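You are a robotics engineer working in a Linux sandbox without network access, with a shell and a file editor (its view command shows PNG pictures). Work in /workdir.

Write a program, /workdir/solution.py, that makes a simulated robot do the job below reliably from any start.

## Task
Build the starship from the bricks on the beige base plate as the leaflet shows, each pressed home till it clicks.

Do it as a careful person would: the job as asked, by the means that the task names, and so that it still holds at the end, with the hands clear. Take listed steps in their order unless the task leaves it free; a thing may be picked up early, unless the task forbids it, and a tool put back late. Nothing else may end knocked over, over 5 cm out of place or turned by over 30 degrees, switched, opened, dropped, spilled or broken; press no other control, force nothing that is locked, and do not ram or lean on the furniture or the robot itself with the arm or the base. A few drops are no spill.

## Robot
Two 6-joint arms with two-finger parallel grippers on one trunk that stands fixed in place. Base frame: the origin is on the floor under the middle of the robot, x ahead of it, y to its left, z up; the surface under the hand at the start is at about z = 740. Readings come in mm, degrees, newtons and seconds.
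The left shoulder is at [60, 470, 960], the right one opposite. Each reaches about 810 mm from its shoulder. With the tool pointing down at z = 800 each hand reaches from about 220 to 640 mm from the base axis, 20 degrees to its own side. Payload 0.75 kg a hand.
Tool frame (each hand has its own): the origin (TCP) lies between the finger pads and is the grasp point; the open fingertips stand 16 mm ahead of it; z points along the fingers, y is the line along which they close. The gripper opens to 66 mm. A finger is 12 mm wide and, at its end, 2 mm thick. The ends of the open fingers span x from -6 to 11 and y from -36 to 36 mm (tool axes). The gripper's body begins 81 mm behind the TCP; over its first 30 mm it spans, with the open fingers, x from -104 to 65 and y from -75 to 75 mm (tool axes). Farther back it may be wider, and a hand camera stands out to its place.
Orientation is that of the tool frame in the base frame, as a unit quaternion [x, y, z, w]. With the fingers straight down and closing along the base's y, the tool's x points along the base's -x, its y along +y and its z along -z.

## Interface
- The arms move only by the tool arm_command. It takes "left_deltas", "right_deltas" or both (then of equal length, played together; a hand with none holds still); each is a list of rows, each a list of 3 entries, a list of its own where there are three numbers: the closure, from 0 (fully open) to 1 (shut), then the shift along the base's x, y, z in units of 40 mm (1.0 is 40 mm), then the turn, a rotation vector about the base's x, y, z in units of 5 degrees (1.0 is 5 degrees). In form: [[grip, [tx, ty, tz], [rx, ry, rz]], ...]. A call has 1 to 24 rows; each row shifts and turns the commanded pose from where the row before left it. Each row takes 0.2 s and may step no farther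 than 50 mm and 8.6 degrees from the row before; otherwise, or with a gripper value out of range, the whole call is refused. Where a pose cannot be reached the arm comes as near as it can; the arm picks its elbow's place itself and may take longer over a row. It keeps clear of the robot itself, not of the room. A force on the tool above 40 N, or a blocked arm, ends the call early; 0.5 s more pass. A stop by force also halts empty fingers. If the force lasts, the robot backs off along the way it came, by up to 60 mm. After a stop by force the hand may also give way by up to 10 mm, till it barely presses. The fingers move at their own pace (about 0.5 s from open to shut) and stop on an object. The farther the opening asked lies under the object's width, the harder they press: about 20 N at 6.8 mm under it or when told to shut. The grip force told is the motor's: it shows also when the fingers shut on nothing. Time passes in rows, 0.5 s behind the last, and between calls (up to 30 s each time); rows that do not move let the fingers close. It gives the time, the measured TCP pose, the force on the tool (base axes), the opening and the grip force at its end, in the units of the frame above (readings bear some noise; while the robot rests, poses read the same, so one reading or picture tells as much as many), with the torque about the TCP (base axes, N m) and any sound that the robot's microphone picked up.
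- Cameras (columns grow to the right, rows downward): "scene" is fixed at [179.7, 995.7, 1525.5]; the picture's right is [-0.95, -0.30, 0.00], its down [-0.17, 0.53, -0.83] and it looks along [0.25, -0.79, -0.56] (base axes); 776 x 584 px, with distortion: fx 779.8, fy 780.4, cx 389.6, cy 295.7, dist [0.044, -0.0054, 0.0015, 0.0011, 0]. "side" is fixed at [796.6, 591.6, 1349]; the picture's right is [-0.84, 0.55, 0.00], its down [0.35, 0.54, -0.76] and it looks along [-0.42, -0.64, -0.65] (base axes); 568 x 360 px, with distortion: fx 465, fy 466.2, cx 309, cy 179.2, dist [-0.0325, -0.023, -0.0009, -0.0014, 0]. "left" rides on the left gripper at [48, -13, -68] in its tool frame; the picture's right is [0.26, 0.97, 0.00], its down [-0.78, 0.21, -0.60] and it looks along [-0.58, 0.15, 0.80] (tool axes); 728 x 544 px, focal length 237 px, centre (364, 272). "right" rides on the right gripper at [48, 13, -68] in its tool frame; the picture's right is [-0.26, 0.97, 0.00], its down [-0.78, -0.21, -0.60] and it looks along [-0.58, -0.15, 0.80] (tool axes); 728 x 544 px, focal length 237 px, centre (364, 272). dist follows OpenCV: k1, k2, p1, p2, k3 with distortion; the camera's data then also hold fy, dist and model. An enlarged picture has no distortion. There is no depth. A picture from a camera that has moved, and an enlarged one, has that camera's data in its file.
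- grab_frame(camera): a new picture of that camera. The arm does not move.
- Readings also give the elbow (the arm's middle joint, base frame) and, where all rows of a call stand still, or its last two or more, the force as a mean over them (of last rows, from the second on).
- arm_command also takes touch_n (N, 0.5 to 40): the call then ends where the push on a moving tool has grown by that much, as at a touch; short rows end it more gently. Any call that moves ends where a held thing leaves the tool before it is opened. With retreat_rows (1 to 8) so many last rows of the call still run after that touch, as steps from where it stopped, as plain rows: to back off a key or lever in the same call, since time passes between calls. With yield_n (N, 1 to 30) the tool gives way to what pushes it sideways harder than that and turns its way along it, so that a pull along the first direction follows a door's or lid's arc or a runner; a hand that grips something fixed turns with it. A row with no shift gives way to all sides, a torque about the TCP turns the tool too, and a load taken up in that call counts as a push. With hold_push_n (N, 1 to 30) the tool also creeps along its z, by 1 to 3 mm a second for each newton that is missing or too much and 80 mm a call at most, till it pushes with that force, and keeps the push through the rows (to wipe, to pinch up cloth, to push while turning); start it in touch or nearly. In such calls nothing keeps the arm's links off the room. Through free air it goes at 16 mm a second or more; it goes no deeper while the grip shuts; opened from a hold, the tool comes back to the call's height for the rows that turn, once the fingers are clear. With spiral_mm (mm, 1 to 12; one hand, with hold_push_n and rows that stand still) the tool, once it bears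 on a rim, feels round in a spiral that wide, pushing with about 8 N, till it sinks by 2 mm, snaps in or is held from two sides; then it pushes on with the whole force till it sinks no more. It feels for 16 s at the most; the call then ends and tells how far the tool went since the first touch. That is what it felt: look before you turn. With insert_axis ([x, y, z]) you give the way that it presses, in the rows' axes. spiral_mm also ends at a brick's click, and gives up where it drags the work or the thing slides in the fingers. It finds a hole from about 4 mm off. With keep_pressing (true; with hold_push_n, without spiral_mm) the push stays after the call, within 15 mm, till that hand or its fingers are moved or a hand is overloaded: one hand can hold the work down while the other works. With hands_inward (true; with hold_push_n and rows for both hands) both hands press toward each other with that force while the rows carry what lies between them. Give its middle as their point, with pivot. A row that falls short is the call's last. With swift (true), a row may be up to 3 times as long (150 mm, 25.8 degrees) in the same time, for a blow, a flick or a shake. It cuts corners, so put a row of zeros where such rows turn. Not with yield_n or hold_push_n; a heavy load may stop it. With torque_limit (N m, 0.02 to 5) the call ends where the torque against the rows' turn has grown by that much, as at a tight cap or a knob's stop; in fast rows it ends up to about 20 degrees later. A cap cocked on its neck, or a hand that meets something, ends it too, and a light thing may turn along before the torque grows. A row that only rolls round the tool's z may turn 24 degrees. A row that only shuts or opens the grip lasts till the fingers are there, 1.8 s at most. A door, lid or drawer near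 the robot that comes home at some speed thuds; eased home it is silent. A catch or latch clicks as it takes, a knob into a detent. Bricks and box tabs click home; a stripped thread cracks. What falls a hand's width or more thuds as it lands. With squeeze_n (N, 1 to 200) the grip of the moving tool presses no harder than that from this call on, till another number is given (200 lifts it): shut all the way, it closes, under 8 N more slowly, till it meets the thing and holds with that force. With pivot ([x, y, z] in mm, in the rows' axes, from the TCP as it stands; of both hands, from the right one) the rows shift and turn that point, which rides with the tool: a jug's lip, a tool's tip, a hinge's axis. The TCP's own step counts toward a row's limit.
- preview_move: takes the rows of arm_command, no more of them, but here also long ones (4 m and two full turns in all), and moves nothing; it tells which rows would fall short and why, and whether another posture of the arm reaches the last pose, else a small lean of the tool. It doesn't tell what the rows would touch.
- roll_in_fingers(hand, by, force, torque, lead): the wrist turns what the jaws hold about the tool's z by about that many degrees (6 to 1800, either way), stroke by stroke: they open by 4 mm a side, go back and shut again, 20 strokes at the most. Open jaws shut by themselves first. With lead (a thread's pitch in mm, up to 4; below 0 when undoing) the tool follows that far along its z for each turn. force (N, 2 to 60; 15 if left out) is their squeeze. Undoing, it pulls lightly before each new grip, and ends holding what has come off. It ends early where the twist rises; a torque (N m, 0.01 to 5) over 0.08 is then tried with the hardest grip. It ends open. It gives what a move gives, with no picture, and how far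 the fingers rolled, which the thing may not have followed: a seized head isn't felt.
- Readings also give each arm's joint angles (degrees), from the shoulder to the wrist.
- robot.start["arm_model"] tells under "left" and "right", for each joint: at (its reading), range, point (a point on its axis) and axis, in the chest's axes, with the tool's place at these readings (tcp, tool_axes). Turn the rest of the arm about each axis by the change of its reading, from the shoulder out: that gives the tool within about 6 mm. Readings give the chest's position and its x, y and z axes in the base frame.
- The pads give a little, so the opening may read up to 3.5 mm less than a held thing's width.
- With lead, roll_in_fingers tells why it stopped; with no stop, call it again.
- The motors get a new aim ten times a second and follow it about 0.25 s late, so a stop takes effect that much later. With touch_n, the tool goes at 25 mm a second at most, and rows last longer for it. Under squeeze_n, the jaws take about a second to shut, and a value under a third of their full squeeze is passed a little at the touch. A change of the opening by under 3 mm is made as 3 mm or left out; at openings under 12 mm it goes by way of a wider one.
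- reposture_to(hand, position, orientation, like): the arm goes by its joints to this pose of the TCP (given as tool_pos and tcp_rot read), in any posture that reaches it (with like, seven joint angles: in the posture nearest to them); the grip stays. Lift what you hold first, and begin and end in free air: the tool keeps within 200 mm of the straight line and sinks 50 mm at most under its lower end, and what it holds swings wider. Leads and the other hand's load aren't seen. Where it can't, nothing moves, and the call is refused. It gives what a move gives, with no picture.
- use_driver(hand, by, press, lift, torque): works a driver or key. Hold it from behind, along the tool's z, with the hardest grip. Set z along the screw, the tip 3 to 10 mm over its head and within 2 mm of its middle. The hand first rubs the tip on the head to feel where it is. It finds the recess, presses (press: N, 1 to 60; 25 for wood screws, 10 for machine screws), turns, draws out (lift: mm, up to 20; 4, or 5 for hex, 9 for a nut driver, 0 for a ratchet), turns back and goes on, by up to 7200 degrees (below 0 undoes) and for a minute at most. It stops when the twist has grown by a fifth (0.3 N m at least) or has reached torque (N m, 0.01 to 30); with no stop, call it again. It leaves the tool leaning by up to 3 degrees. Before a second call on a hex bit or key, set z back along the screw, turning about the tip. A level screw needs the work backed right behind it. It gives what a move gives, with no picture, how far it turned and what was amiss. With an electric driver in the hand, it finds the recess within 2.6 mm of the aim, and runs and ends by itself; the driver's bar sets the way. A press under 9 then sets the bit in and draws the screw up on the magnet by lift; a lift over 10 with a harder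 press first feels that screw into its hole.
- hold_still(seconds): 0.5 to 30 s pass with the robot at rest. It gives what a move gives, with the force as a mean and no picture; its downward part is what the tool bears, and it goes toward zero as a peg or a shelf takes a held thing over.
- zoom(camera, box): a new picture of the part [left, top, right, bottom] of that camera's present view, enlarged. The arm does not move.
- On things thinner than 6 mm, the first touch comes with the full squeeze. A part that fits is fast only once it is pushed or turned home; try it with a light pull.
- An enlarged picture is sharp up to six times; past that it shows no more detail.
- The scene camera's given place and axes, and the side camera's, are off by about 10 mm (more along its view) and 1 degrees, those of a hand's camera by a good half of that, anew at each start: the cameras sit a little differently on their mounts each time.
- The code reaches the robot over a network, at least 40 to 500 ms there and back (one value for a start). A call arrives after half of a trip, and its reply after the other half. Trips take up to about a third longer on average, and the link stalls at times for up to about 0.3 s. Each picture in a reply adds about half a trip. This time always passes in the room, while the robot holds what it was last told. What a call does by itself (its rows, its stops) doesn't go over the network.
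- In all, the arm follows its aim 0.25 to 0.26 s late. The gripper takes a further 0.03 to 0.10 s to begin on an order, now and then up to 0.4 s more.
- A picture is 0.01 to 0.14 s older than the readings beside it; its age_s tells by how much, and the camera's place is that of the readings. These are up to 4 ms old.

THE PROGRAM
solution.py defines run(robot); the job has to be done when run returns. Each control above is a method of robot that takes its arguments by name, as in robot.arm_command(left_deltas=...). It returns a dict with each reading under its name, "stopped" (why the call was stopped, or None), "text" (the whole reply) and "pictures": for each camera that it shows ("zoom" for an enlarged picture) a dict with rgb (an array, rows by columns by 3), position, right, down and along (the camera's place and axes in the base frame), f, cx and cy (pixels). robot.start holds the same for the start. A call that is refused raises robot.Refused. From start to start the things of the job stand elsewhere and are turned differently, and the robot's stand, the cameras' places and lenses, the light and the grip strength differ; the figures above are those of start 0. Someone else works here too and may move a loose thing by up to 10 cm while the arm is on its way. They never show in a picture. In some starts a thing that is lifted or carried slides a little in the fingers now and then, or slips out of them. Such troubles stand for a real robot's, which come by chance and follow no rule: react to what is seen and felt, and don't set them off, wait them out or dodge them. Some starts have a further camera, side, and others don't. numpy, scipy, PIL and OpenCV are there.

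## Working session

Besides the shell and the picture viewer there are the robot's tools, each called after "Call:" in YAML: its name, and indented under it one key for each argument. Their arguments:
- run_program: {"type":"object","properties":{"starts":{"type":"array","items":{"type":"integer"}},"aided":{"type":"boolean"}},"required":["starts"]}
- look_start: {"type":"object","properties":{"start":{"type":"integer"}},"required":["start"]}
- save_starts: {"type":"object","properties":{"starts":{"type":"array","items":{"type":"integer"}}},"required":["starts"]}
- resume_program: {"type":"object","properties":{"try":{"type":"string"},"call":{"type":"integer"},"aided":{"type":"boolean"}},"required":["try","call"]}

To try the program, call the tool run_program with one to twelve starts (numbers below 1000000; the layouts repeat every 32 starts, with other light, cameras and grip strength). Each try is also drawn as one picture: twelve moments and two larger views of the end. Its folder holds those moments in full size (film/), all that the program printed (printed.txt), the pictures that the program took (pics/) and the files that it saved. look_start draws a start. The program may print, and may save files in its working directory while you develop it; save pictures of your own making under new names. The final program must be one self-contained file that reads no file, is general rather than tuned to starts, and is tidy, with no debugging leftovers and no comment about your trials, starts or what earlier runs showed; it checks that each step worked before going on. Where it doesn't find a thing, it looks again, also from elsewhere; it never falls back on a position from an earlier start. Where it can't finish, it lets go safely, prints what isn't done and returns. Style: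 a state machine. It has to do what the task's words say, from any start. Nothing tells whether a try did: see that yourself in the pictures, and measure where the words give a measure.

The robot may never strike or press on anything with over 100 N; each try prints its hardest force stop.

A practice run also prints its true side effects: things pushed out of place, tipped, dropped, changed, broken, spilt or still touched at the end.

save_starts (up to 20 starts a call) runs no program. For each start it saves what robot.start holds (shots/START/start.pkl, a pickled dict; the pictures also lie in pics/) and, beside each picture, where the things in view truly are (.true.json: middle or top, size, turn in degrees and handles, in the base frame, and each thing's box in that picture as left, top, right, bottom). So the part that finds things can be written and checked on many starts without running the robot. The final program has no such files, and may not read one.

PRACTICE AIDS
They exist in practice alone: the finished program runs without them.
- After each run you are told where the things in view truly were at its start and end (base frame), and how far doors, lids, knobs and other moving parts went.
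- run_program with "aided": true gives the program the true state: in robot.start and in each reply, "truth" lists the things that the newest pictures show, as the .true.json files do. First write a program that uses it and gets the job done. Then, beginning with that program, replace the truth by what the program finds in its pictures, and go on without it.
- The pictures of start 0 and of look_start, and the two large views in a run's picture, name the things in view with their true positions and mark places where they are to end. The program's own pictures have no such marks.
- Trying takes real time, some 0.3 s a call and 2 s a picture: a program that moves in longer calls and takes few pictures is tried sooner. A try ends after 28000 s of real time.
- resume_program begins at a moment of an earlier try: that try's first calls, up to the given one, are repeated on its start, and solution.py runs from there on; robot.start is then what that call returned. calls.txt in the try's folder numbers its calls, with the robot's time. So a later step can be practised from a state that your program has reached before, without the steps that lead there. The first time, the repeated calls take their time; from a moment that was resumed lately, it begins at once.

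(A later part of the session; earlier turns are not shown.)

```bash
cd /workdir; cat src/e_finding.py; cat dev/trace.py; cat dev/exp1.py
```

```text
# ---------------------------------------------------------------------------
# Finding the plate and the bricks
# ---------------------------------------------------------------------------

TABLE_Z, BOARD_Z = 740.0, 749.0
PLATE_Z = BOARD_Z + PLATE_THICKNESS
PLATE_CORNERS = box_corners((-62, -62, 0), (62, 62, 10))


def from_above(picture, low, high, height, scale):
    """A map of the part of a level plane between two corners; columns run along x and rows along y."""
    size = tuple(int(n) for n in np.subtract(high, low) * scale)
    eye = np.r_[low, height - 1000.0]
    flat = Picture(np.zeros((size[1], size[0], 3), np.float32), 1000.0 * scale, (0, 0), pose(None, eye))
    grid = flat.on_level(np.dstack(np.meshgrid(np.arange(size[0]), np.arange(size[1]))), height)
    pixels = np.float32(picture.project(grid))
    flat.rgb = cv2.remap(np.float32(picture.rgb), pixels, None, cv2.INTER_LINEAR, borderMode=cv2.BORDER_REPLICATE)
    flat.free = cv2.remap(picture.free, pixels, None, cv2.INTER_NEAREST)
    return flat


def disc(diameter):
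    return cv2.getStructuringElement(cv2.MORPH_ELLIPSE, (int(diameter) | 1,) * 2)


def spot_plate(picture):
    """The plate's rough pose, as the large bright patch on the green board; None if there is none."""
    flat = from_above(picture, (200, -500), (800, 500), PLATE_Z, 1.0)
    red, green, blue = cv2.split(cv2.GaussianBlur(flat.rgb, (0, 0), 1.5))
    board = np.uint8((green > 1.12 * red + 3) & (green > blue) & (flat.free > 0))
    board = cv2.morphologyEx(board, cv2.MORPH_OPEN, disc(9))
    if not board.any():
        return None
    within = cv2.fillConvexPoly(np.zeros_like(board), cv2.convexHull(cv2.findNonZero(board)), 1)
    patch = within & flat.free & np.uint8((red > 0.9 * green) & (red > 1.1 * blue) & (red > 90))
    patch = cv2.morphologyEx(cv2.morphologyEx(patch, cv2.MORPH_CLOSE, disc(5)), cv2.MORPH_OPEN, disc(35))
    outlines = cv2.findContours(patch, cv2.RETR_EXTERNAL, cv2.CHAIN_APPROX_NONE)[0]
    for outline in sorted(outlines, key=lambda o: abs(cv2.contourArea(o) - 4 * PLATE_HALF ** 2))[:1]:
        middle, sides, angle = cv2.minAreaRect(outline)
        if 80 < min(sides) and max(sides) < 150:
            return pose(turn(Z * angle), flat.on_level(middle, PLATE_Z))
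    return None


def swung(view, where, shift):
    """The pose swung about the eye, so that it moves by so many pixels in the view."""
    rotation = turn_onto(view.ray(view.centre), view.ray(view.centre + shift))
    return pose(rotation, view.eye - rotation @ view.eye) @ where


def fit_plate(picture, parts, guess, blockers=()):
    """Fits the plate, with what is built on it, from a guess within 2 mm or a whole stud off."""
    loose = [20] * 3 + [4] * 3
    fit = fit_pose(picture, parts, guess, loose, [2.5, 1.5, 1.0], blockers)
    for _ in range(3):
        others = [rate_pose(picture, parts, fit.pose @ pose(None, (PITCH * a, PITCH * b, 0)), blockers, 0.5)
                  for a, b in ((0, 0), (1, 0), (-1, 0), (0, 1), (0, -1))]
        best = max(others, key=lambda other: other.score)
        fit = fit_pose(picture, parts, best.pose, loose, [1.0, 0.6, 0.4], blockers)
        if best is others[0]:
            break
    return fit


def search_plate(picture, parts, guess, reach, blockers=()):
    """Finds the plate within so many mm, and about a third as many degrees, of a guess."""
    scale = 1.6
    view = picture.aimed(guess[:3, 3], 85 + reach, scale)
    maps, found = EdgeMaps(view, 3, int(reach * scale)), []
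    for yaw, lift in itertools.product(np.arange(-int(reach / 8), int(reach / 8) + 1) * 2.5, (-0.3, 0, 0.3)):
        where = nudged(guess, np.r_[lift * reach * unit(view.eye - guess[:3, 3]), 0, 0, yaw])
        points, tangents, weights, detail, _ = visible_edges(view.unmasked(), parts, where, details=False)
        score, shift = maps.best_shift(apply(where, points), tangents @ where[:3, :3].T, weights)
        found.append((score, swung(view, where, shift)))
    best = Fit(guess)
    for _, where in sorted(found, key=lambda entry: -entry[0])[:3]:
        where = fit_pose(picture, parts, where, [20] * 3 + [4] * 3, [4, 2.5, 1.5], blockers, details=False).pose
        best = max(best, fit_plate(picture, parts, where, blockers), key=lambda fit: fit.score)
        if best.share > 0.6 and best.outline > 0.7:
            break
    return best


def resting_downs(shape):
    """The directions, in a brick's frame, that point down when it rests on a level surface; upright first."""
    downs = [-Z, Z, Y]
    if shape.form == "slope":
        downs += [-Y, -X, unit((HEIGHT - LIP + 0.6, 0, (shape.length - 1) * PITCH))]
    elif shape.length > 2:
        downs.append(X)
    return downs


def rotations_of(shape, downs, step=10):
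    for down in downs:
        full = 360 // shape.symmetry if abs(down[2]) > 0.999 else 360
        for yaw in range(0, full, step):
            yield turn(Z * yaw) @ turn_onto(down, -Z)


def match_bricks(picture, spot, reach, trials, keep=4):
    """Tries (shape, rotation) pairs within reach of a spot, and fits the best; returns (shape, fit) pairs."""
    scale = min(2.5, picture.scale_at(spot))
    view = picture.aimed(spot, 30 + reach, scale)
    maps, found = EdgeMaps(view, 2, int(reach * scale)), []
    for shape, rotation in trials:
        where = pose(rotation, spot)
        points, tangents, weights, _ = shape.edges(apply(inverse(where), view.eye))
        score, shift = maps.best_shift(apply(where, points), tangents @ rotation.T, weights)
        found.append((score, shape, where, shift))
    found.sort(key=lambda entry: -entry[0])
    fine = picture.aimed(spot, 32 + reach, min(6.0, picture.scale_at(spot)))
    results, counts = [], {}
    for _, shape, where, shift in found:
        counts[shape] = counts.get(shape, 0) + 1
        if counts[shape] <= keep:
            results.append((shape, fit_pose(fine, [(shape, np.eye(4))], swung(view, where, shift),
                                            [6] * 3 + [5] * 3, [1.8, 1.2, 0.8, 0.5, 0.4])))
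    return sorted(results, key=lambda result: -result[1].score)


def calibrate_joints(arms, views, plate):
    """Sets the arms' joint offsets so that all views (arm, joints, plate as seen) agree on one level plate.

    Returns the plate's pose and each view's misfit in mm.
    """
    def plate_of(values):
        return pose(turn(Z * values[-1]), (*values[-3:-1], PLATE_Z))

    def misfits(values):
        rows = []
        for arm, joints, seen in views:
            offsets = values[6 * arms.index(arm):][:6]
            rows.append(difference(arm.chain.tool(joints + offsets) @ arm.mount @ seen, plate_of(values)))
        return np.array(rows) * [1, 1, 1, 3, 3, 3]

    start = np.r_[np.ravel([arm.offsets for arm in arms]), plate[:2, 3], heading_of(plate[:3, 0])]
    values = least_squares(lambda v: np.r_[misfits(v).ravel(), v[:-3] / 2.5], start, loss="soft_l1", f_scale=2.0).x
    for k, arm in enumerate(arms):
        arm.offsets = values[6 * k:6 * k + 6]
    return plate_of(values), np.linalg.norm(misfits(values), axis=1)

# ---- development only: logging ----
import pickle, time
np.set_printoptions(precision=2, suppress=True, linewidth=170)
LOG = open('log.txt', 'w'); PICS = []; T0 = time.time()
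def log(*a):
    print('[%d]' % CALLS[0], *a, file=LOG); LOG.flush()
CALLS = [0]
_zoom, _note = Arm.zoom, Arm.note
def zoom(self, box):
    p = _zoom(self, box); CALLS[0] += 1
    PICS.append(dict(n=CALLS[0], side=self.side, focal=p.focal, centre=p.centre, camera=p.camera, tool=self.tool, opening=self.opening,
                     joints=self.joints.copy(), offsets=self.offsets.copy(), mount=self.mount.copy(), tag=TAG[0], truth=self.reply.get('truth')))
    p.meta = PICS[-1]
    return p
def note(self, reply):
    if reply is not self.robot.start: CALLS[0] += 1
    _note(self, reply)
    extra = {k: v for k, v in reply.items() if not k.startswith(('left', 'right', 'chest', 'text', 'time', 'truth', 'pictures', 'arm_model')) and v}
    if extra: log('   reply', extra)
Arm.zoom, Arm.note = zoom, note
TAG = ['']
MOVES = []
_follow = Arm.follow
def follow(self, path, **kw):
    start, aim0, st = self.joints.copy(), self.aim.copy(), self.slack.state.copy()
    r = _follow(self, path, **kw)
    MOVES.append(dict(n=CALLS[0], side=self.side, start=start, path=np.array(path), aim0=aim0, aim=self.aim.copy(), end=self.joints.copy(), kw=kw, ok=r, slack=st,
                      F=np.r_[self.reading('force'), self.reading('ft_torque')], elbow=self.reading('elbow')))
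    return r
Arm.follow = follow
def dump():
    pickle.dump(PICS, open('pics.pkl', 'wb')); pickle.dump(MOVES, open('moves.pkl', 'wb'))

def viewing_pose(arm, point, swing, tilt, distance, ahead=18.0):
    heading = arm.chain.bearing(point) + swing
    while True:
        rotation = tool_rotation(heading, tilt)
        sight = rotation @ turn(-Y * ahead) @ Z
        tool = pose(rotation, point - distance * sight - rotation @ arm.mount[:3, 3])
        if arm.chain.stretch(tool) < MAX_STRETCH - 10 or tilt > 50: return tool
        tilt += 3

def park(arm): arm.swing(pose(tool_rotation(0), [300, 400 * arm.sign, 980]))

def calibrate(robot):
    arms = [Arm(robot, s) for s in ('left', 'right')]
    for a in arms:
        park(a); TAG[0] = 'finger'; f = a.calibrate_camera(); log(a.side, 'finger', round(f.share, 2), difference(a.mount, a.told_mount))
    views, plate, parts = [], None, [(PLATE, np.eye(4))]
    for a in arms:
        a.set_opening(66); a.swing(pose(tool_rotation(-30 * a.sign, 10), [430, 100 * a.sign, 1030])); a.move_fingers(66)
        TAG[0] = 'over'; g = spot_plate(a.zoom([0, 0, 728, 544]))
        log('spot', g[:3, 3], heading_of(g[:3, 0]))
        if plate is not None: g = max((g @ pose(turn(Z * k * 90)) for k in range(4)), key=lambda p: p[:3, 0] @ plate[:3, 0])
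        plate = g
        for k, (swing, tilt, dist) in enumerate(((0, 0, 290), (-40, 10, 210), (40, 10, 210), (0, 30, 240), (0, -10, 180))):
            a.swing(viewing_pose(a, plate[:3, 3], swing, tilt, dist)); a.send([np.zeros(6)] * 2)
            TAG[0] = 'plate'; p = a.look(apply(plate, PLATE_CORNERS * (1.3 if k < 2 else 1.1))); t = time.time()
            f = search_plate(p, parts, plate, 40 if k < 2 else 20); t1 = time.time() - t
            if f.share > 0.5:
                views.append((a, a.joints.copy(), inverse(p.camera) @ f.pose))
                d = difference(f.pose, plate); plate, mis = calibrate_joints(arms, views, plate)
                log('view', round(f.share, 2), round(f.outline, 2), d, 'mis', mis, a.offsets, 't %.1f %.1f' % (t1, time.time() - t - t1))
            else: log('bad view', f.share, f.outline)
        park(a)
    t = [t for t in a.reply['truth'] if 'base' in t['name']][0]
    log('plate', plate[:3, 3], heading_of(plate[:3, 0]) % 90, t['centre'], t['yaw'] % 90)
    return arms, plate

def shape_of(name):
    if 'round' in name: return SHAPES['round']
    return SHAPES['2x%d' % {'two': 2, 'three': 3, 'four': 4, 'six': 6}[name.split('-by-')[1].split()[0]] + (' slope' if 'slope' in name else '')]

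def grip_pose(tilt, height=3.0):
    """tool in the brick's frame"""
    R = tool_rotation(0, tilt)
    tips = np.array([[x, 0, TIP] for x in TIP_X]) @ R.T
    return pose(R, [-tips[:, 0].mean(), 0, -HEIGHT / 2 + height - tips[:, 2].min()])

def facing(p, heading, sym):
    return max((p @ pose(turn(Z * k * 360 / sym)) for k in range(sym)), key=lambda q: np.cos(np.radians(heading_of(q[:3, 0]) - heading)))


TIPS = np.array([2.8, 0, TIP])
def settle(a, T, tol, point=TIPS, rounds=8):
    m = []
    for k in range(rounds + 1):
        m.append(np.linalg.norm(a.miss(T, point) / tol))
        if m[-1] < 1 or k == rounds: break
        a.trim(T, point, np.array(tol))
    log('  settle', np.array(m).round(1), a.miss(T, point))
def state(a, tag):
    log('  ' + tag, 'F', a.reading('force'), 'M', a.reading('ft_torque'), 'w', a.opening, a.reading('grip_force'), 't', a.reply['time'])

def pick(a, t, tilt):
    shape = shape_of(t['name']); spot = np.array(t['centre'], float)
    b = facing(pose(turn(Z * t['yaw']), spot), a.chain.bearing(spot), max(2, shape.symmetry)); G = grip_pose(tilt)
    a.swing(shifted(b @ G, [0, 0, 90])); a.set_opening(40); a.glide(shifted(b @ G, [0, 0, 30]), pause=2)
    TAG[0] = 'brick'; p = a.look(spot + box_corners([-35, -35, -5], [35, 35, 5])); t0 = time.time()
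    _, f = match_bricks(p, spot, 12, [(shape, r) for r in rotations_of(shape, [-Z])])[0]
    p.meta.update(shape=shape.form + str(shape.length), fit=f.pose)
    log('brick', t['name'], 'share %.2f %.2f' % (f.share, f.outline), f.pose[:3, 3] - spot, 'tilt %.1f' % angle_between(f.pose[:3, 2], Z), 't %.1f' % (time.time() - t0))
    if f.share < 0.45: return None
    found = pose(turn_onto(f.pose[:3, 2], Z) @ f.pose[:3, :3], f.pose[:3, 3])
    b = facing(found, heading_of(b[:3, 0]), max(2, shape.symmetry))
    a.set_opening(28); a.glide(shifted(b @ G, [0, 0, 12])); a.glide(shifted(b @ G, [0, 0, 1]), stride=5); settle(a, b @ G, [1.5, 1.5, 1, 2, 2, 3])
    held = inverse(a.tool) @ found
    a.move_fingers(0); state(a, 'gripped')
    a.glide(shifted(b @ G, [0, 0, 90]))
    return shape, held

def in_hand(a, p, shape, held):
    f = fit_pose(p.unmasked(), [(shape, np.eye(4))], a.tool @ held, [3] * 3 + [4] * 3, [2, 1.2, .8, .5, .4, .3], a.fingers())
    new = inverse(a.tool) @ f.pose
    log('  in hand %.2f %.2f' % (f.share, f.outline), difference(new, held))
    p.meta.update(shape=shape.form + str(shape.length), fit=f.pose)
    return new


def observe(a, shape, held, plate, parts, cell, tag, radius=40):
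    TAG[0] = 'place'
    p = a.look(np.vstack([apply(plate @ cell, box_corners([-radius, -radius, -5], [radius * .6, radius, -5])), apply(a.tool @ held, shape.corners * 1.2)]))
    h = fit_pose(p.unmasked(), [(shape, np.eye(4))], a.tool @ held, [3] * 3 + [4] * 3, [2, 1.2, .8, .5, .4, .3], a.fingers())
    new = inverse(a.tool) @ h.pose; block = [(shape, h.pose, 1.0)]
    if radius > 50: f = search_plate(p, parts, plate, 20, block)
    else: f = max((fit_pose(p, parts, shifted(plate, d), [5] * 3 + [3] * 3, [2, 1.2, .8, .5, .4], block) for d in ([0, 0, 0], [2, 0, 0], [-2, 0, 0], [0, 2, 0], [0, -2, 0])), key=lambda f: f.score)
    p.meta.update(shape=shape.form + str(shape.length), fit=h.pose, plate=f.pose)
    log('  %s %.2f %.2f' % (tag, h.share, f.share), 'slip', difference(new, held)[:3], 'plate', difference(f.pose, plate)[[0, 1, 2, 5]], 'off', difference(inverse(f.pose) @ h.pose, cell), 'F', a.reading('force'))
    return new, f.pose

def run(robot):
    try: experiment(robot)
    finally: dump()

def experiment(robot):
    arms, plate = calibrate(robot)
    a = min(arms, key=lambda a: np.linalg.norm(plate[:3, 3] - a.chain.shoulder))
    plate = facing(plate, a.chain.bearing(plate[:3, 3]), 4)
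    parts = [(PLATE, np.eye(4))]
    todo = [t for t in a.reply['truth'] if 'base' not in t['name'] and t['tilt'] == 0]
    cells = [(-24, -32), (-24, 0), (-24, 32), (24, -32), (24, 0), (24, 32)]
    n = 0
    for t in todo:
        if n >= 4: break
        shape = shape_of(t['name']); spot = np.array(t['centre'], float)
        if shape.length == 6: continue
        cell = pose(None, (cells[n][0] + 4 * (shape.length % 2), cells[n][1], HEIGHT / 2))
        b = facing(pose(turn(Z * t['yaw']), spot), a.chain.bearing(spot), max(2, shape.symmetry))
        tilts = [k for k in range(0, 30, 5) if max(a.chain.stretch(w @ grip_pose(k)) for w in (b, plate @ cell)) < MAX_STRETCH]
        if not tilts or spot[0] > 580: continue
        log('==== tilt', tilts[0]); got = pick(a, t, tilts[0])
        if got is None: a.glide(shifted(a.tool, [0, 0, 60])); continue
        shape, held = got; n += 1
        if held[0, 0] > 0: cell = cell @ pose(turn(Z * 180))
        goal = lambda lift: plate @ shifted(cell, [0, 0, lift]) @ inverse(held)
        a.swing(goal(90)); a.glide(goal(35))
        held, plate = observe(a, shape, held, plate, parts, cell, 'high', 65)
        a.glide(goal(8), stride=10)
        for attempt in range(4):
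            held, plate = observe(a, shape, held, plate, parts, cell, 'low')
            point = apply(held, [0, 0, -HEIGHT / 2])
            settle(a, goal(3.2), [.7, .7, 1.0, 2, 2, 1.2], point, 12)
            held, plate = observe(a, shape, held, plate, parts, cell, 'hover')
            a.push([0, 0, -8], point, [0, 0, -1.5])
            held, plate = observe(a, shape, held, plate, parts, cell, 'light')
            for F in (18, 30):
                if 'click' in a.reply['text']: break
                a.push([0, 0, -F], point)
                held, plate = observe(a, shape, held, plate, parts, cell, 'push%d' % F)
            if 'click' in a.reply['text'] or attempt == 3: break
            a.push([0, 0, 0], point); a.glide(goal(7), learn=False)
        where = a.tool @ held
        a.push([0, 0, 0], point); a.move_fingers(26)
        a.glide(shifted(a.tool, [0, 0, 40]), learn=False)
        TAG[0] = 'after'; p = a.look(apply(plate @ cell, box_corners([-35, -35, -5], [35, 35, 5])))
        f = fit_pose(p, [(shape, np.eye(4))], where, [3] * 3 + [4] * 3, [2, 1.2, .8, .5, .4, .3])
        g = fit_plate(p, parts, plate, [(shape, f.pose, 1.0)]); plate = g.pose
        p.meta.update(shape=shape.form + str(shape.length), fit=f.pose, plate=plate)
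        log('  after %.2f %.2f' % (f.share, g.share), difference(inverse(plate) @ f.pose, cell))
        parts.append((shape, inverse(plate) @ f.pose))
        a.send([[0, 0, 30, 0, 0, 0]] * 2)
```

View /workdir/start0/pics/000_scene.png

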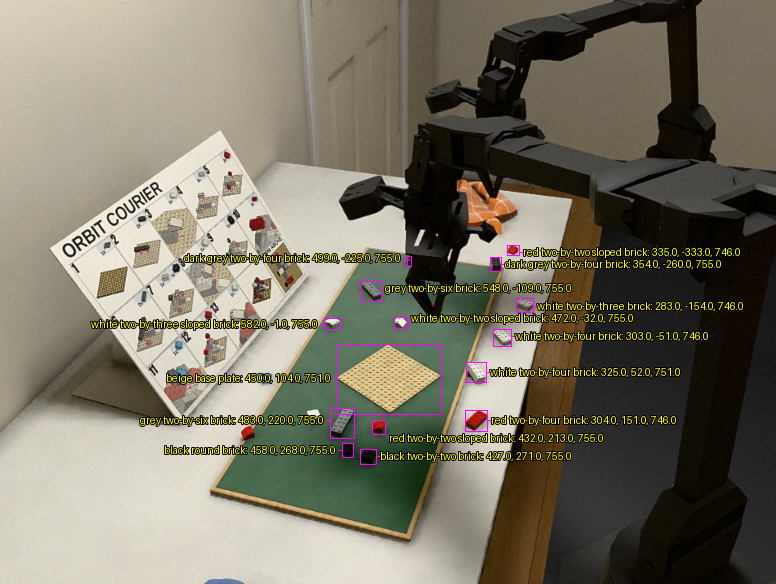

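```bash
cd /workdir; ls runs; ls runs/011_start0 runs/011_start0/pics | head -30; for d in runs/011_*; do echo == $d; grep -v "view\|spot\|finger" $d/log.txt | cut -c1-220 | head -60; done | head -150
```

```text
003_start6
004_start6
005_start12
005_start6
005_start7
006_start0
006_start1
006_start11
006_start13
006_start15
006_start17
006_start18
006_start2
006_start21
006_start26
006_start31
006_start9
007_start13
007_start6
007_start7
008_start0
008_start13
008_start6
009_start0
009_start10
009_start7
010_start0
011_start0
011_start13
011_start6
runs/011_start0:
calls.txt
film
film.png
log.txt
moves.pkl
pics
pics.pkl
printed.txt
solution.py

runs/011_start0/pics:
000_left.json
000_left.png
000_right.json
000_right.png
000_scene.json
000_scene.png
000_side.json
000_side.png
003_zoom.json
003_zoom.png
007_zoom.json
007_zoom.png
011_zoom.json
011_zoom.png
014_zoom.json
014_zoom.png
018_zoom.json
018_zoom.png
== runs/011_start0
[44] plate [454.64  99.08 752.2 ] 62.986834120605614 [450.0, 104.0, 751.0] 63.0
[44] ==== tilt 0
[47] brick white two-by-four brick share 0.91 0.95 [ 3.17 -5.14 -1.1 ] tilt 0.4 t 0.1
[51]   settle [2.2 2.  0.3] [ 0.16 -0.11 -0.15  0.18 -0.24  0.13]
[52]   gripped F [1.2, -2.2, -0.1] M [0.05, 0.08, 0.01] w 14.8 19.9 t 66.2
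[56]   high 0.78 0.82 slip [ 0.51 -0.12  1.64] plate [-0.18 -0.51  0.08 -0.07] off [-1.37  0.9  33.79 -0.68 -0.03 -0.03] F [0.7, -1.2, 2.9]
[58]   low 0.84 0.85 slip [-0.02  0.03  0.02] plate [ 0.17  0.08 -0.25  0.  ] off [-1.41  1.25  6.81  0.37  0.23  0.22] F [-4.3, 5.2, 1.4]
[59]   settle [4.5 1. ] [-0.31  0.55  0.22  0.31  0.29  0.11]
[60]   hover 0.84 0.84 slip [-0.02  0.01  0.06] plate [ 0.03 -0.01  0.22  0.02] off [ 0.42 -0.72  2.86 -0.4  -0.38 -0.17] F [-1.5, 1.5, 1.3]
[62]   light 0.82 0.85 slip [ 0.02 -0.02 -0.07] plate [-0.3   0.1  -0.16 -0.02] off [-0.86 -0.54  1.7  -0.16 -0.1  -0.11] F [0.4, 0.0, 6.0]
[64]   push18 0.83 0.85 slip [-0.02  0.02 -0.12] plate [ 0.04  0.12  0.07 -0.01] off [-0.85 -0.58  1.59  0.18  0.06 -0.2 ] F [6.2, -5.9, 13.9]
[66]   push30 0.31 0.84 slip [ 2.02 -1.32 -3.53] plate [-0.41  0.5  -0.09  0.05] off [-4.17 -1.27  0.49  0.27 -0.51 -0.23] F [5.7, -6.3, 21.3]
[69]   low 0.30 0.83 slip [-0.08  0.01 -0.34] plate [-0.23  0.04 -0.    0.05] off [-0.88  0.04  4.19 -0.3  -0.22  0.26] F [-5.4, 5.1, 1.9]
[70]   settle [1.6 1. ] [-0.15 -0.13 -0.83  0.51  0.27  0.34]
[71]   hover 0.32 0.84 slip [0.11 0.5  0.02] plate [-0.18  0.03 -0.13 -0.03] off [0.03 0.52 4.34 2.76 0.25 0.62] F [1.2, -1.5, 0.2]
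[73]   light 0.34 0.85 slip [ 0.33  0.75 -0.64] plate [ 0.04  0.2  -0.15 -0.  ] off [-1.83  1.85  1.52  7.53  0.98  2.59] F [2.7, -1.4, 5.9]
[75]   push18 0.42 0.85 slip [ 1.89 -1.43 -4.43] plate [0.05 0.1  0.1  0.  ] off [-3.72  0.47  5.74  4.99  2.4   0.52] F [3.9, -4.4, 18.0]
[77]   push30 0.45 0.84 slip [-0.27 -0.37 -0.96] plate [ 0.17  0.09  0.12 -0.01] off [-3.44  0.1   6.61  4.3  -0.99 -0.64] F [0.2, -1.1, 29.1]
[80]   low 0.46 0.24 slip [ 0.49 -0.64 -1.19] plate [ 2.56  0.33 -0.27  1.41] off [-1.13 -0.86  9.14 -6.28 -1.86 -1.58] F [-4.8, 5.2, 6.8]
[92]   settle [7.4 6.8 7.1 7.1 7.1 7.1 7.3 7.4 7.5 7.5 7.7 7.5 7.9] [-1.09  4.15 -5.02  0.04  1.02  0.24]
[93]   hover 0.44 0.49 slip [-0.08  0.05 -0.1 ] plate [-2.87  1.99  0.72  1.87] off [ 5.22 -3.06  8.55  0.63 -0.04 -2.06] F [-8.7, 8.1, 21.1]
[95]   light 0.42 0.69 slip [ 0.11 -0.1  -0.19] plate [ 0.16 -0.3  -0.47 -0.06] off [ 5.19 -3.52  8.23  1.55 -0.08 -2.03] F [-2.1, 1.7, 20.9]
[97]   push18 0.44 0.70 slip [ 0.05 -0.04 -0.08] plate [ 0.08 -0.15 -0.03  0.01] off [ 5.12 -3.55  8.31  1.26 -0.06 -2.06] F [-6.1, 5.8, 26.3]
[99]   push30 0.46 0.70 slip [-0.    0.02 -0.01] plate [0.12 0.06 0.12 0.01] off [ 5.11 -3.55  8.26  1.38 -0.17 -2.11] F [-5.3, 5.0, 38.4]
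[102]   low 0.42 0.74 slip [ 0.15 -0.11 -0.17] plate [-0.13 -0.24 -0.1  -0.  ] off [13.41 -5.23 29.43 -1.52 -2.26  0.21] F [5.9, -7.7, -2.5]
[114]   settle [33.5 44.  34.8 38.5 34.1 31.5 22.7 25.7 21.5 13.2 13.9 12.7 10.3] [-4.01  4.2  -6.09  0.88  0.52 -0.08]
[115]   hover 0.46 0.70 slip [ 0.15 -0.15 -0.36] plate [ 0.03 -0.04 -0.02  0.02] off [ 4.93 -2.48  9.8  -1.6  -0.9   0.1 ] F [4.7, -4.9, -1.2]
[117]   light 0.46 0.71 slip [-0.25  0.19  0.41] plate [ 0.02  0.11 -0.06  0.02] off [ 6.27 -2.87  9.31 -0.39 -1.65  0.06] F [0.7, -0.8, 0.4]
[119]   push18 0.46 0.71 slip [ 0.32 -0.18 -0.51] plate [ 0.23 -0.11  0.08 -0.02] off [ 5.6  -2.64  8.49 -0.96 -0.72  0.17] F [3.9, -4.1, 11.1]
[121]   push30 0.45 0.70 slip [ 0.06  0.01 -0.1 ] plate [-0.01  0.1   0.1  -0.02] off [ 5.49 -2.66  8.47 -0.77 -0.76  0.26] F [5.2, -4.8, 21.6]
[125]   after 0.38 0.84 [-2.49 -3.29 10.01  0.92 -2.03 -0.04]
[126] ==== tilt 0
[129] brick red two-by-two sloped brick share 0.83 0.83 [ 3.25 -5.48  2.64] tilt 3.1 t 0.1
[139]   settle [7.7 7.9 7.6 7.6 7.4 7.4 7.3 7.1 6.8] [ 1.99 -1.06  6.6  -0.87 -1.77 -0.1 ]
[140]   gripped F [2.2, -2.2, 0.3] M [0.08, 0.11, 0.01] w 15.1 20.3 t 159.9
[144]   high 0.34 0.63 slip [-1.18  0.21  0.43] plate [ 0.29 -0.21  0.18 -0.03] off [-6.53  3.29 19.88 -0.29  2.04  1.86] F [1.1, -0.3, 1.8]
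[146]   low 0.42 0.18 slip [-0.18 -0.97 -0.53] plate [ 1.21 -1.72  0.21 -0.  ] off [-0.62 -0.54  7.05  3.07  5.1   0.76] F [-5.5, 4.6, 5.5]
[158]   settle [5.2 3.9 4.1 4.1 4.  4.1 4.1 4.1 4.1 4.2 4.2 4.3 4.3] [-2.03  1.   -2.31 -1.95 -2.41 -0.27]
[159]   hover 0.42 0.17 slip [-0.69  0.25 -0.22] plate [-1.9   0.08 -0.02 -0.04] off [ 5.24  0.37  6.19  2.86  4.7  -0.53] F [-4.8, 4.1, 18.1]
[161]   light 0.72 0.49 slip [-2.72  0.67  2.07] plate [-0.65 -1.25 -0.23  2.25] off [ 7.71  3.32  3.47 -0.59  2.64 -3.99] F [-4.5, 4.3, 17.4]
[163]   push18 0.66 0.49 slip [-1.01  0.84  2.24] plate [ 0.07  0.04  0.03 -0.  ] off [ 8.81  4.08  1.25  0.07  4.94 -3.83] F [-1.4, 1.3, 25.7]
[165]   push30 0.76 0.49 slip [-0.35 -0.08 -0.45] plate [ 0.07  0.08  0.07 -0.02] off [ 9.14  3.96  1.66 -0.28  2.11 -3.61] F [-1.1, 1.7, 35.3]
[168]   low 0.82 0.51 slip [-0.36  0.03  0.28] plate [ 3.55 -0.23  0.15 -0.1 ] off [-3.52  1.48  3.73 -0.38 -0.24 -1.1 ] F [5.7, -4.6, -3.0]
[180]   settle [5.5 2.8 1.4 1.6 1.2 3.  1.2 1.2 1.3 1.3 1.9 2.  1.9] [-0.5  -0.42  1.32  2.16 -0.23 -0.01]
[181]   hover 0.80 0.77 slip [ 0.12  0.02 -0.22] plate [ 0.78  0.17 -0.27  0.86] off [-0.74  0.58  2.11 -1.49 -1.88 -0.42] F [-3.6, 3.6, 2.9]
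[183]   light 0.78 0.78 slip [-0.03  0.06  0.06] plate [ 0.21 -0.1   0.04  0.  ] off [-0.71  0.62  1.73 -1.27 -1.62 -0.14] F [-5.4, 4.7, 16.3]
[185]   push18 0.76 0.78 slip [ 0.1  -0.1  -0.14] plate [-0.01  0.07  0.2   0.  ] off [-0.81  0.54  1.8  -2.02 -1.69 -0.52] F [-1.6, 1.1, 24.1]
[187]   push30 0.77 0.78 slip [ 0.05 -0.07 -0.08] plate [ 0.08  0.11  0.12 -0.  ] off [-0.88  0.48  1.85 -2.44 -1.65 -0.84] F [1.6, -1.8, 36.6]
[190]   low 0.69 0.76 slip [-0.16  0.12 -0.49] plate [ 0.45 -0.14 -0.46 -0.01] off [-0.43  0.52  2.45  0.07 -3.71  1.63] F [-4.2, 4.3, 6.7]
[202]   settle [2.5 2.3 2.2 2.1 2.2 2.2 2.  2.  2.4 2.2 2.1 2.1 2.1] [-0.48 -0.09  1.25  2.05  2.3   0.1 ]
[203]   hover 0.67 0.79 slip [-1.49  0.79  1.99] plate [-0.07 -0.11  0.01 -0.33] off [ 1.66  0.71  0.    0.25 -4.27 -0.01] F [-0.5, -0.1, 5.8]
[205]   light 0.68 0.78 slip [-0.48  0.19  0.65] plate [ 0.3  -0.14  0.07 -0.01] off [ 2.15  0.89 -0.8   0.82 -4.56  0.08] F [-5.7, 5.6, 17.1]
[207]   push18 0.68 0.77 slip [-0.5   0.23  0.65] plate [ 0.01  0.07  0.05 -0.01] off [ 2.66  1.13 -1.57  0.92 -4.59 -0.12] F [1.9, -1.4, 25.6]
[209]   push30 0.66 0.76 slip [-0.45  0.21  0.58] plate [ 0.07  0.05  0.08 -0.  ] off [ 3.1   1.34 -2.25  0.85 -4.77 -0.27] F [-2.6, 2.3, 34.2]
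[212]   low 0.62 0.49 slip [-0.49  0.21  0.64] plate [-1.12  2.84  0.19  0.06] off [ 3.38  1.39 -3.6   1.07  0.37  0.18] F [-4.7, 4.7, 3.3]
[224]   settle [8.6 4.5 3.2 1.8 2.8 2.7 2.5 1.8 1.5 1.5 1.2 1.2 1.2] [ 0.04  0.35  0.29 -0.65 -1.99  0.11]
[225]   hover 0.63 0.51 slip [-0.15  0.06  0.2 ] plate [-3.85 -0.79  5.41 -1.04] off [ 3.64  1.41 -2.77  3.38  1.78  0.97] F [-2.7, 2.4, 0.0]
[227]   light 0.66 0.38 slip [ 0.18 -0.04 -0.22] plate [-2.2   0.91  1.78  0.18] off [ 4.16  3.74 -9.81  3.47  4.5   0.69] F [0.4, -0.2, 3.8]
[229]   push18 0.66 0.42 slip [ 0.56 -0.27 -1.05] plate [ 0.09  0.54 -4.3   0.01] off [ 3.54  2.35 -6.17  1.07 -0.61  0.52] F [4.1, -3.3, 17.3]
[231]   push30 0.67 0.66 slip [ 0.31 -0.13 -0.53] plate [ 1.03  0.85 -3.28  0.  ] off [ 2.65  1.17 -2.86 -0.85 -2.44  0.39] F [3.7, -4.1, 26.4]
== runs/011_start13
[44] plate [467.91 -53.72 752.2 ] 78.58552341770678 [467.0, -60.0, 751.0] 78.0
[44] ==== tilt 0
[47] brick dark grey two-by-four brick share 0.81 0.84 [-0.75  3.92 -2.98] tilt 1.2 t 0.1
[49]   settle [0.7] [-0.48  0.24 -0.52  0.2   0.18 -0.25]
[50]   gripped F [-1.7, -3.5, 4.9] M [0.03, -0.11, 0.0] w 14.9 20.7 t 65.4
[54]   high 0.60 0.72 slip [-0.35 -0.21 -0.01] plate [ 0.43  0.77 -1.14 -0.02] off [ 0.66 -2.28 34.99  0.57 -0.13  0.44] F [1.7, 1.6, 2.3]
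[56]   low 0.57 0.74 slip [ 0.06  0.02 -0.11] plate [-0.37  0.19  0.14 -0.02] off [ 1.68 -3.17  6.75 -0.04 -0.35 -0.14] F [1.4, 1.4, 1.9]
[68]   settle [6.2 5.1 6.4 4.8 1.9 1.7 1.5 1.4 2.7 2.9 2.3 1.9 1.5] [-0.71 -0.01  1.11 -0.27  0.01  0.1 ]
[69]   hover 0.59 0.75 slip [ 0.03  0.01 -0.07] plate [-0.1  -0.05 -0.05  0.  ] off [ 1.63 -2.86  2.23  0.02 -0.14 -0.04] F [2.6, 2.8, -0.3]
[71]   light 0.60 0.75 slip [-0.01 -0.    0.02] plate [ 0.86  0.31 -0.04  0.03] off [ 1.46 -2.76  1.13  0.13  0.28  0.05] F [-7.9, -6.0, 5.3]
[73]   push18 0.56 0.75 slip [-0.01  0.   -0.03] plate [ 0.14  0.01 -0.08 -0.02] off [ 1.47 -2.78  1.07  0.32  0.15  0.1 ] F [-6.8, -6.5, 18.8]
[75]   push30 0.58 0.75 slip [-0.01 -0.01 -0.29] plate [-0.01  0.   -0.12 -0.02] off [ 1.48 -2.78  1.06  0.34  0.11  0.09] F [-2.5, -2.8, 28.1]
[78]   low 0.58 0.74 slip [ 0.01  0.   -0.02] plate [-0.52  0.15  0.24  0.06] off [ 1.19 -2.31  6.25 -0.17  0.17  0.16] F [10.5, 8.9, -2.5]
[83]   settle [4.8 4.2 3.1 1.3 1.2 0.6] [ 0.27  0.24 -0.15  0.06  0.1  -0.14]
[84]   hover 0.59 0.76 slip [-0.    0.01 -0.  ] plate [ 0.25  0.11 -0.1  -0.03] off [ 0.95 -1.55  3.45 -0.01  0.09  0.22] F [-1.8, -1.6, -1.4]
[86]   light 0.57 0.76 slip [-0.01  0.    0.05] plate [ 0.17  0.08 -0.01  0.04] off [ 0.09 -0.94  1.08  0.27  0.2   0.2 ] F [-8.2, -7.5, 5.3]
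[88]   push18 0.55 0.76 slip [ 0.04  0.01 -0.09] plate [ 0.24 -0.13 -0.05 -0.01] off [ 0.05 -0.99  1.08  0.7   0.22  0.28] F [-0.1, 0.6, 16.8]
[90]   push30 0.56 0.75 slip [ 0.02  0.01 -0.04] plate [ 0.11 -0.18 -0.15 -0.02] off [ 0.05 -1.01  1.07  0.83  0.19  0.24] F [-9.0, -8.0, 28.2]
[93]   low 0.58 0.74 slip [-0.03 -0.03  0.05] plate [-0.55  0.15  0.22  0.01] off [ 0.81 -2.91  6.28 -0.1  -0.1  -0.19] F [10.6, 9.4, -2.4]
[98]   settle [5.3 5.  5.5 2.2 1.1 0.9] [ 0.26 -0.08 -0.76 -0.28 -0.02 -0.06]
[99]   hover 0.60 0.75 slip [-0.01  0.    0.02] plate [ 0.41  0.01 -0.   -0.02] off [ 1.01 -1.62  3.96  0.17 -0.27  0.11] F [-4.1, -3.8, -0.6]
[101]   light 0.57 0.76 slip [ 0.01  0.01 -0.03] plate [-0.21  0.01 -0.04  0.03] off [ 0.08 -0.94  1.07  0.45  0.17  0.08] F [-4.0, -4.5, 5.6]
[103]   push18 0.58 0.75 slip [ 0.   -0.    0.01] plate [ 0.32  0.02 -0.05 -0.02] off [ 0.09 -0.94  1.03  0.54  0.09  0.07] F [-2.8, -3.2, 17.4]
[105]   push30 0.57 0.75 slip [ 0.01  0.01 -0.05] plate [ 0.29  0.09  0.21 -0.03] off [ 0.08 -0.95  1.04  0.76  0.13  0.09] F [-2.8, -2.8, 28.8]
[108]   low 0.60 0.74 slip [-0.01 -0.02  0.01] plate [-0.25  0.36 -0.07  0.08] off [ 1.79 -2.89  7.14 -0.27 -0.1   0.17] F [10.8, 8.9, -3.4]
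[111]   settle [6.3 4.2 5.6 0.8] [-0.29 -0.48 -0.15 -0.29  0.3  -0.08]
[112]   hover 0.57 0.74 slip [ 0.03  0.   -0.02] plate [-0.01 -0.19  0.13 -0.  ] off [ 1.87 -2.19  3.34 -0.27 -0.27  0.16] F [4.7, 3.6, -0.7]
[114]   light 0.57 0.75 slip [-0.03  0.    0.03] plate [ 0.16  0.07 -0.32 -0.03] off [ 1.54 -1.91  1.12  0.01  0.11  0.13] F [-4.3, -4.6, 4.6]
[116]   push18 0.59 0.75 slip [ 0.02  0.   -0.04] plate [ 0.1   0.09 -0.19  0.02] off [ 1.55 -1.95  1.09  0.52  0.21  0.23] F [1.8, 2.2, 18.9]
[118]   push30 0.56 0.74 slip [ 0.01  0.01 -0.04] plate [ 0.14 -0.32  0.3  -0.02] off [ 1.59 -2.    1.07  0.79  0.28  0.25] F [-10.8, -9.1, 29.1]
[122]   after 0.43 0.77 [ 0.48 -1.46  5.52  2.59 -3.22  0.52]
[123] ==== tilt 0
[126] brick white two-by-three sloped brick share 0.72 0.73 [-0.35  5.07  2.01] tilt 1.4 t 0.1
[129]   settle [1.7 0.4] [-0.4  -0.15  0.22  0.23  0.09 -0.34]
[130]   gripped F [-1.5, -1.1, 5.0] M [0.01, 0.08, -0.02] w 14.9 21.0 t 155.6
[134]   high 0.61 0.66 slip [-0.78  1.1   0.03] plate [-0.03  0.17 -0.06 -0.06] off [ 0.24 -0.74 27.85 -0.85  0.45 -0.04] F [0.8, 2.0, 1.8]
[136]   low 0.61 0.69 slip [ 0.05  0.11 -0.22] plate [0.61 0.48 0.18 0.08] off [-2.07  0.39  5.68  0.3  -0.11  0.19] F [-7.0, -5.7, 4.8]
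[148]   settle [3.9 3.  2.9 2.9 2.8 2.8 2.8 2.7 2.6 2.5 2.6 2.5 1.9] [-0.43 -0.25 -1.64 -1.03  1.04  0.21]
[149]   hover 0.60 0.16 slip [-0.   -0.05 -0.07] plate [-0.07  2.79 -0.3   0.72] off [-1.32 -2.32  5.89 -1.96 -0.6  -0.77] F [1.2, 0.8, 0.0]
[151]   light 0.57 0.67 slip [ 0.02  0.12 -0.02] plate [ 2.76 -0.79  0.29 -0.38] off [-1.81  0.77  5.06 -0.8  -1.1  -0.67] F [-6.3, -5.3, 11.1]
[153]   push18 0.64 0.67 slip [-1.04 -0.58  1.53] plate [ 0.49 -0.26 -0.01 -0.02] off [-0.85  0.25  2.12 -0.94 -3.84 -0.26] F [1.5, 0.6, 18.4]
[154]    reply {'heard': 'click'}
[155]   push30 0.54 0.66 slip [-1.23 -0.3  -1.97] plate [-1.02 -0.96  0.09 -0.18] off [ 0.06 -0.03 -0.01 -0.58 -5.87 -0.48] F [-5.0, -4.3, 26.4]
[159]   after 0.30 0.19 [ 0.37 -1.86 -3.29 -5.9  -6.23 -1.12]
[160] ==== tilt 0
[163] brick white two-by-four brick share 0.85 0.94 [ 3.5   7.93 -1.03] tilt 0.3 t 0.1
[167]   settle [1.1 1.1 0.8] [ 0.63 -0.   -0.7  -0.21 -0.18  0.1 ]
[168]   gripped F [4.0, 1.7, -0.5] M [-0.08, 0.06, 0.03] w 14.9 21.3 t 201.4
[172]   high 0.73 0.59 slip [1.12 0.71 0.38] plate [ 4.19 -0.52 -3.61 -0.89] off [-1.55 -2.19 41.61  4.49  0.35  0.73] F [1.2, 1.8, 1.6]
[174]   low 0.67 0.61 slip [-0.07 -0.03  0.12] plate [-0.19  0.04  0.13  0.25] off [ 1.26 -2.69  6.12 -0.12  0.03 -0.31] F [2.3, 2.9, 2.2]
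[186]   settle [5.2 2.6 2.5 2.3 1.4 1.1 1.2 1.4 1.5 1.5 1.8 1.9 1.3] [-0.6  -0.2  -0.91  0.04  0.07 -0.02]
[187]   hover 0.67 0.63 slip [-0.06 -0.04  0.1 ] plate [ 0.17  0.21 -0.04  0.02] off [ 1.57 -2.56  3.78  0.24 -1.75  0.24] F [-0.6, -0.2, 1.8]
[189]   light 0.64 0.62 slip [-0.04  0.02  0.07] plate [ 0.27  0.16 -0.04 -0.01] off [ 1.06 -2.2   1.38  0.79 -0.83  0.39] F [-7.1, -7.1, 6.7]
[191]   push18 0.68 0.62 slip [ 0.03 -0.01 -0.07] plate [ 0.21 -0.04 -0.1  -0.01] off [ 1.04 -2.22  1.43  0.59 -0.38  0.21] F [-3.6, -4.3, 19.8]
[193]   push30 0.65 0.62 slip [-0.16  0.02 -1.58] plate [ 0.1  -0.03  0.03 -0.03] off [ 1.03 -2.19  1.44  0.68 -0.2   0.28] F [-1.4, -2.4, 26.3]
[196]   low 0.72 0.63 slip [ 0.09  0.03 -0.18] plate [-0.35  0.1  -0.05  0.04] off [ 1.64 -2.3   4.05 -0.19  1.07 -0.28] F [6.1, 8.0, -2.0]
[208]   settle [4.1 4.6 3.5 2.2 1.4 1.6 1.6 1.8 1.6 1.7 1.7 1.8 1.8] [ 0.12  0.32 -1.54  1.36 -0.1  -0.06]
[209]   hover 0.70 0.63 slip [-0.02 -0.02  0.04] plate [0.1  0.09 0.26 0.02] off [ 0.8  -2.21  4.66 -0.04  1.22  0.07] F [-0.3, -0.7, -1.0]
[211]   light 0.67 0.63 slip [ 0.03  0.06 -0.04] plate [ 0.15 -0.02 -0.07 -0.05] off [-0.36 -1.68  1.75  0.58  1.33  0.07] F [-5.4, -6.0, 5.7]
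[213]   push18 0.68 0.63 slip [-0.06 -0.04  0.08] plate [ 0.2  -0.08 -0.05 -0.01] off [-0.32 -1.72  1.47  0.82  0.1   0.14] F [3.5, 3.5, 19.2]
== runs/011_start6
[44] plate [468.4  -43.34 752.2 ] 1.6326676849355228 [462.0, -41.0, 751.0] 2.0
[44] ==== tilt 0
[47] brick dark grey two-by-four brick share 0.80 0.81 [ 7.42 -2.38 -2.01] tilt 0.4 t 0.1
[49]   settle [0.5] [-0.08 -0.6  -0.18 -0.11 -0.09 -0.13]
[50]   gripped F [-4.4, -6.7, 2.8] M [0.14, -0.08, 0.01] w 14.4 33.1 t 57.3
[54]   high 0.75 0.79 slip [0.06 0.61 0.4 ] plate [ 0.18 -0.6  -0.83 -0.08] off [ 0.42  2.38 37.58  0.49 -0.1   0.15] F [0.6, 1.7, 2.2]
[56]   low 0.74 0.82 slip [0.   0.02 0.03] plate [0.07 0.08 0.02 0.03] off [ 0.99  0.5   9.16  0.26 -0.19 -0.14] F [1.0, 1.0, 2.4]
[58]   settle [6.2 1.2 0.8] [-0.18  0.25  0.64 -0.01 -0.07  0.11]
[59]   hover 0.73 0.82 slip [ 0.03  0.01 -0.11] plate [-0.18 -0.02 -0.26  0.02] off [ 0.33 -0.23  2.96 -0.05 -0.22 -0.18] F [0.7, 0.6, -0.3]
[61]   light 0.71 0.82 slip [-0.07 -0.02  0.1 ] plate [ 0.26 -0.18  0.14 -0.01] off [ 0.73 -0.37  1.59 -0.03  0.45 -0.27] F [0.3, 0.0, 1.5]
[63]   push18 0.72 0.82 slip [ 0.01  0.   -0.05] plate [ 0.19 -0.01 -0.15 -0.01] off [ 0.69 -0.47  1.53  0.21  0.59 -0.34] F [4.8, 5.0, 15.5]
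[65]   push30 0.71 0.82 slip [-0.03  0.01 -0.82] plate [-0.09 -0.27  0.07  0.01] off [ 0.73 -0.47  1.49  0.47  0.64 -0.37] F [-1.2, -1.0, 26.6]
[68]   low 0.73 0.80 slip [ 0.03 -0.   -0.03] plate [-0.25  0.46 -0.16  0.03] off [ 2.62  2.2  10.49  0.27 -0.51 -0.2 ] F [7.3, 5.9, -3.0]
[69]   settle [8.8 0.5] [-0.25  0.1  -0.12  0.41 -0.16  0.27]
[70]   hover 0.72 0.81 slip [-0.04  0.01  0.  ] plate [-0.09 -0.03  0.33 -0.06] off [ 0.22 -0.22  2.96 -0.35  0.27 -0.14] F [-1.7, -1.1, 2.1]
[72]   light 0.70 0.81 slip [ 0.02 -0.    0.01] plate [ 0.16 -0.12 -0.15  0.02] off [-0.43 -0.18  1.52 -0.4   0.5  -0.2 ] F [-3.3, -3.2, 3.2]
[74]   push18 0.70 0.81 slip [-0.02 -0.01 -0.  ] plate [ 0.1  -0.07 -0.1  -0.01] off [-0.43 -0.19  1.46 -0.3   0.28 -0.19] F [4.8, 2.6, 16.4]
[76]   push30 0.70 0.81 slip [ 0.    0.   -0.11] plate [ 0.12 -0.07 -0.06  0.02] off [-0.43 -0.2   1.45 -0.36  0.29 -0.24] F [-1.8, -1.4, 27.4]
[79]   low 0.77 0.81 slip [ 0.06  0.   -0.09] plate [-0.25 -0.03  0.32  0.04] off [ 1.8   1.93 11.33  0.16 -0.41  0.13] F [7.6, 8.4, -2.0]
[91]   settle [9.  2.5 2.5 1.6 2.  2.2 2.  3.3 1.9 1.4 1.7 1.9 1.8] [-0.41 -0.3  -1.59  0.97 -0.46  0.17]
[92]   hover 0.74 0.80 slip [-0.03  0.    0.02] plate [-0.13  0.12 -0.07 -0.02] off [ 0.67  0.    4.96 -1.11  0.72 -0.16] F [-0.2, -1.1, -1.5]
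[94]   light 0.72 0.81 slip [-0.02 -0.01  0.03] plate [-0.2   0.03  0.04  0.  ] off [-0.16 -1.11  2.93 -1.16  0.75 -0.2 ] F [-2.7, -3.7, 2.0]
[96]   push18 0.72 0.82 slip [-0.    0.01 -0.02] plate [ 0.29 -0.11 -0.   -0.06] off [-0.51 -1.46  1.67 -1.06  0.65 -0.18] F [-1.2, 0.4, 11.8]
[98]   push30 0.73 0.81 slip [ 0.01  0.03 -0.17] plate [ 0.09 -0.07 -0.03  0.04] off [-0.54 -1.52  1.54  0.02  0.6  -0.21] F [1.7, 1.6, 25.1]
[101]   low 0.75 0.80 slip [ 0.02 -0.   -0.03] plate [-0.29  0.3  -0.18  0.02] off [ 0.99 -1.08  9.27  0.19  0.07 -0.3 ] F [2.0, 1.0, -3.0]
[113]   settle [6.4 4.7 3.7 1.8 2.2 1.8 2.1 2.1 3.  1.5 1.6 1.9 1.9] [-0.87 -0.58 -1.18 -0.56  0.07 -0.11]
[114]   hover 0.75 0.81 slip [-0.01 -0.01  0.  ] plate [ 0.02 -0.05  0.35  0.01] off [0.8  0.58 4.2  0.34 0.09 0.09] F [-0.2, 0.2, -0.6]
```

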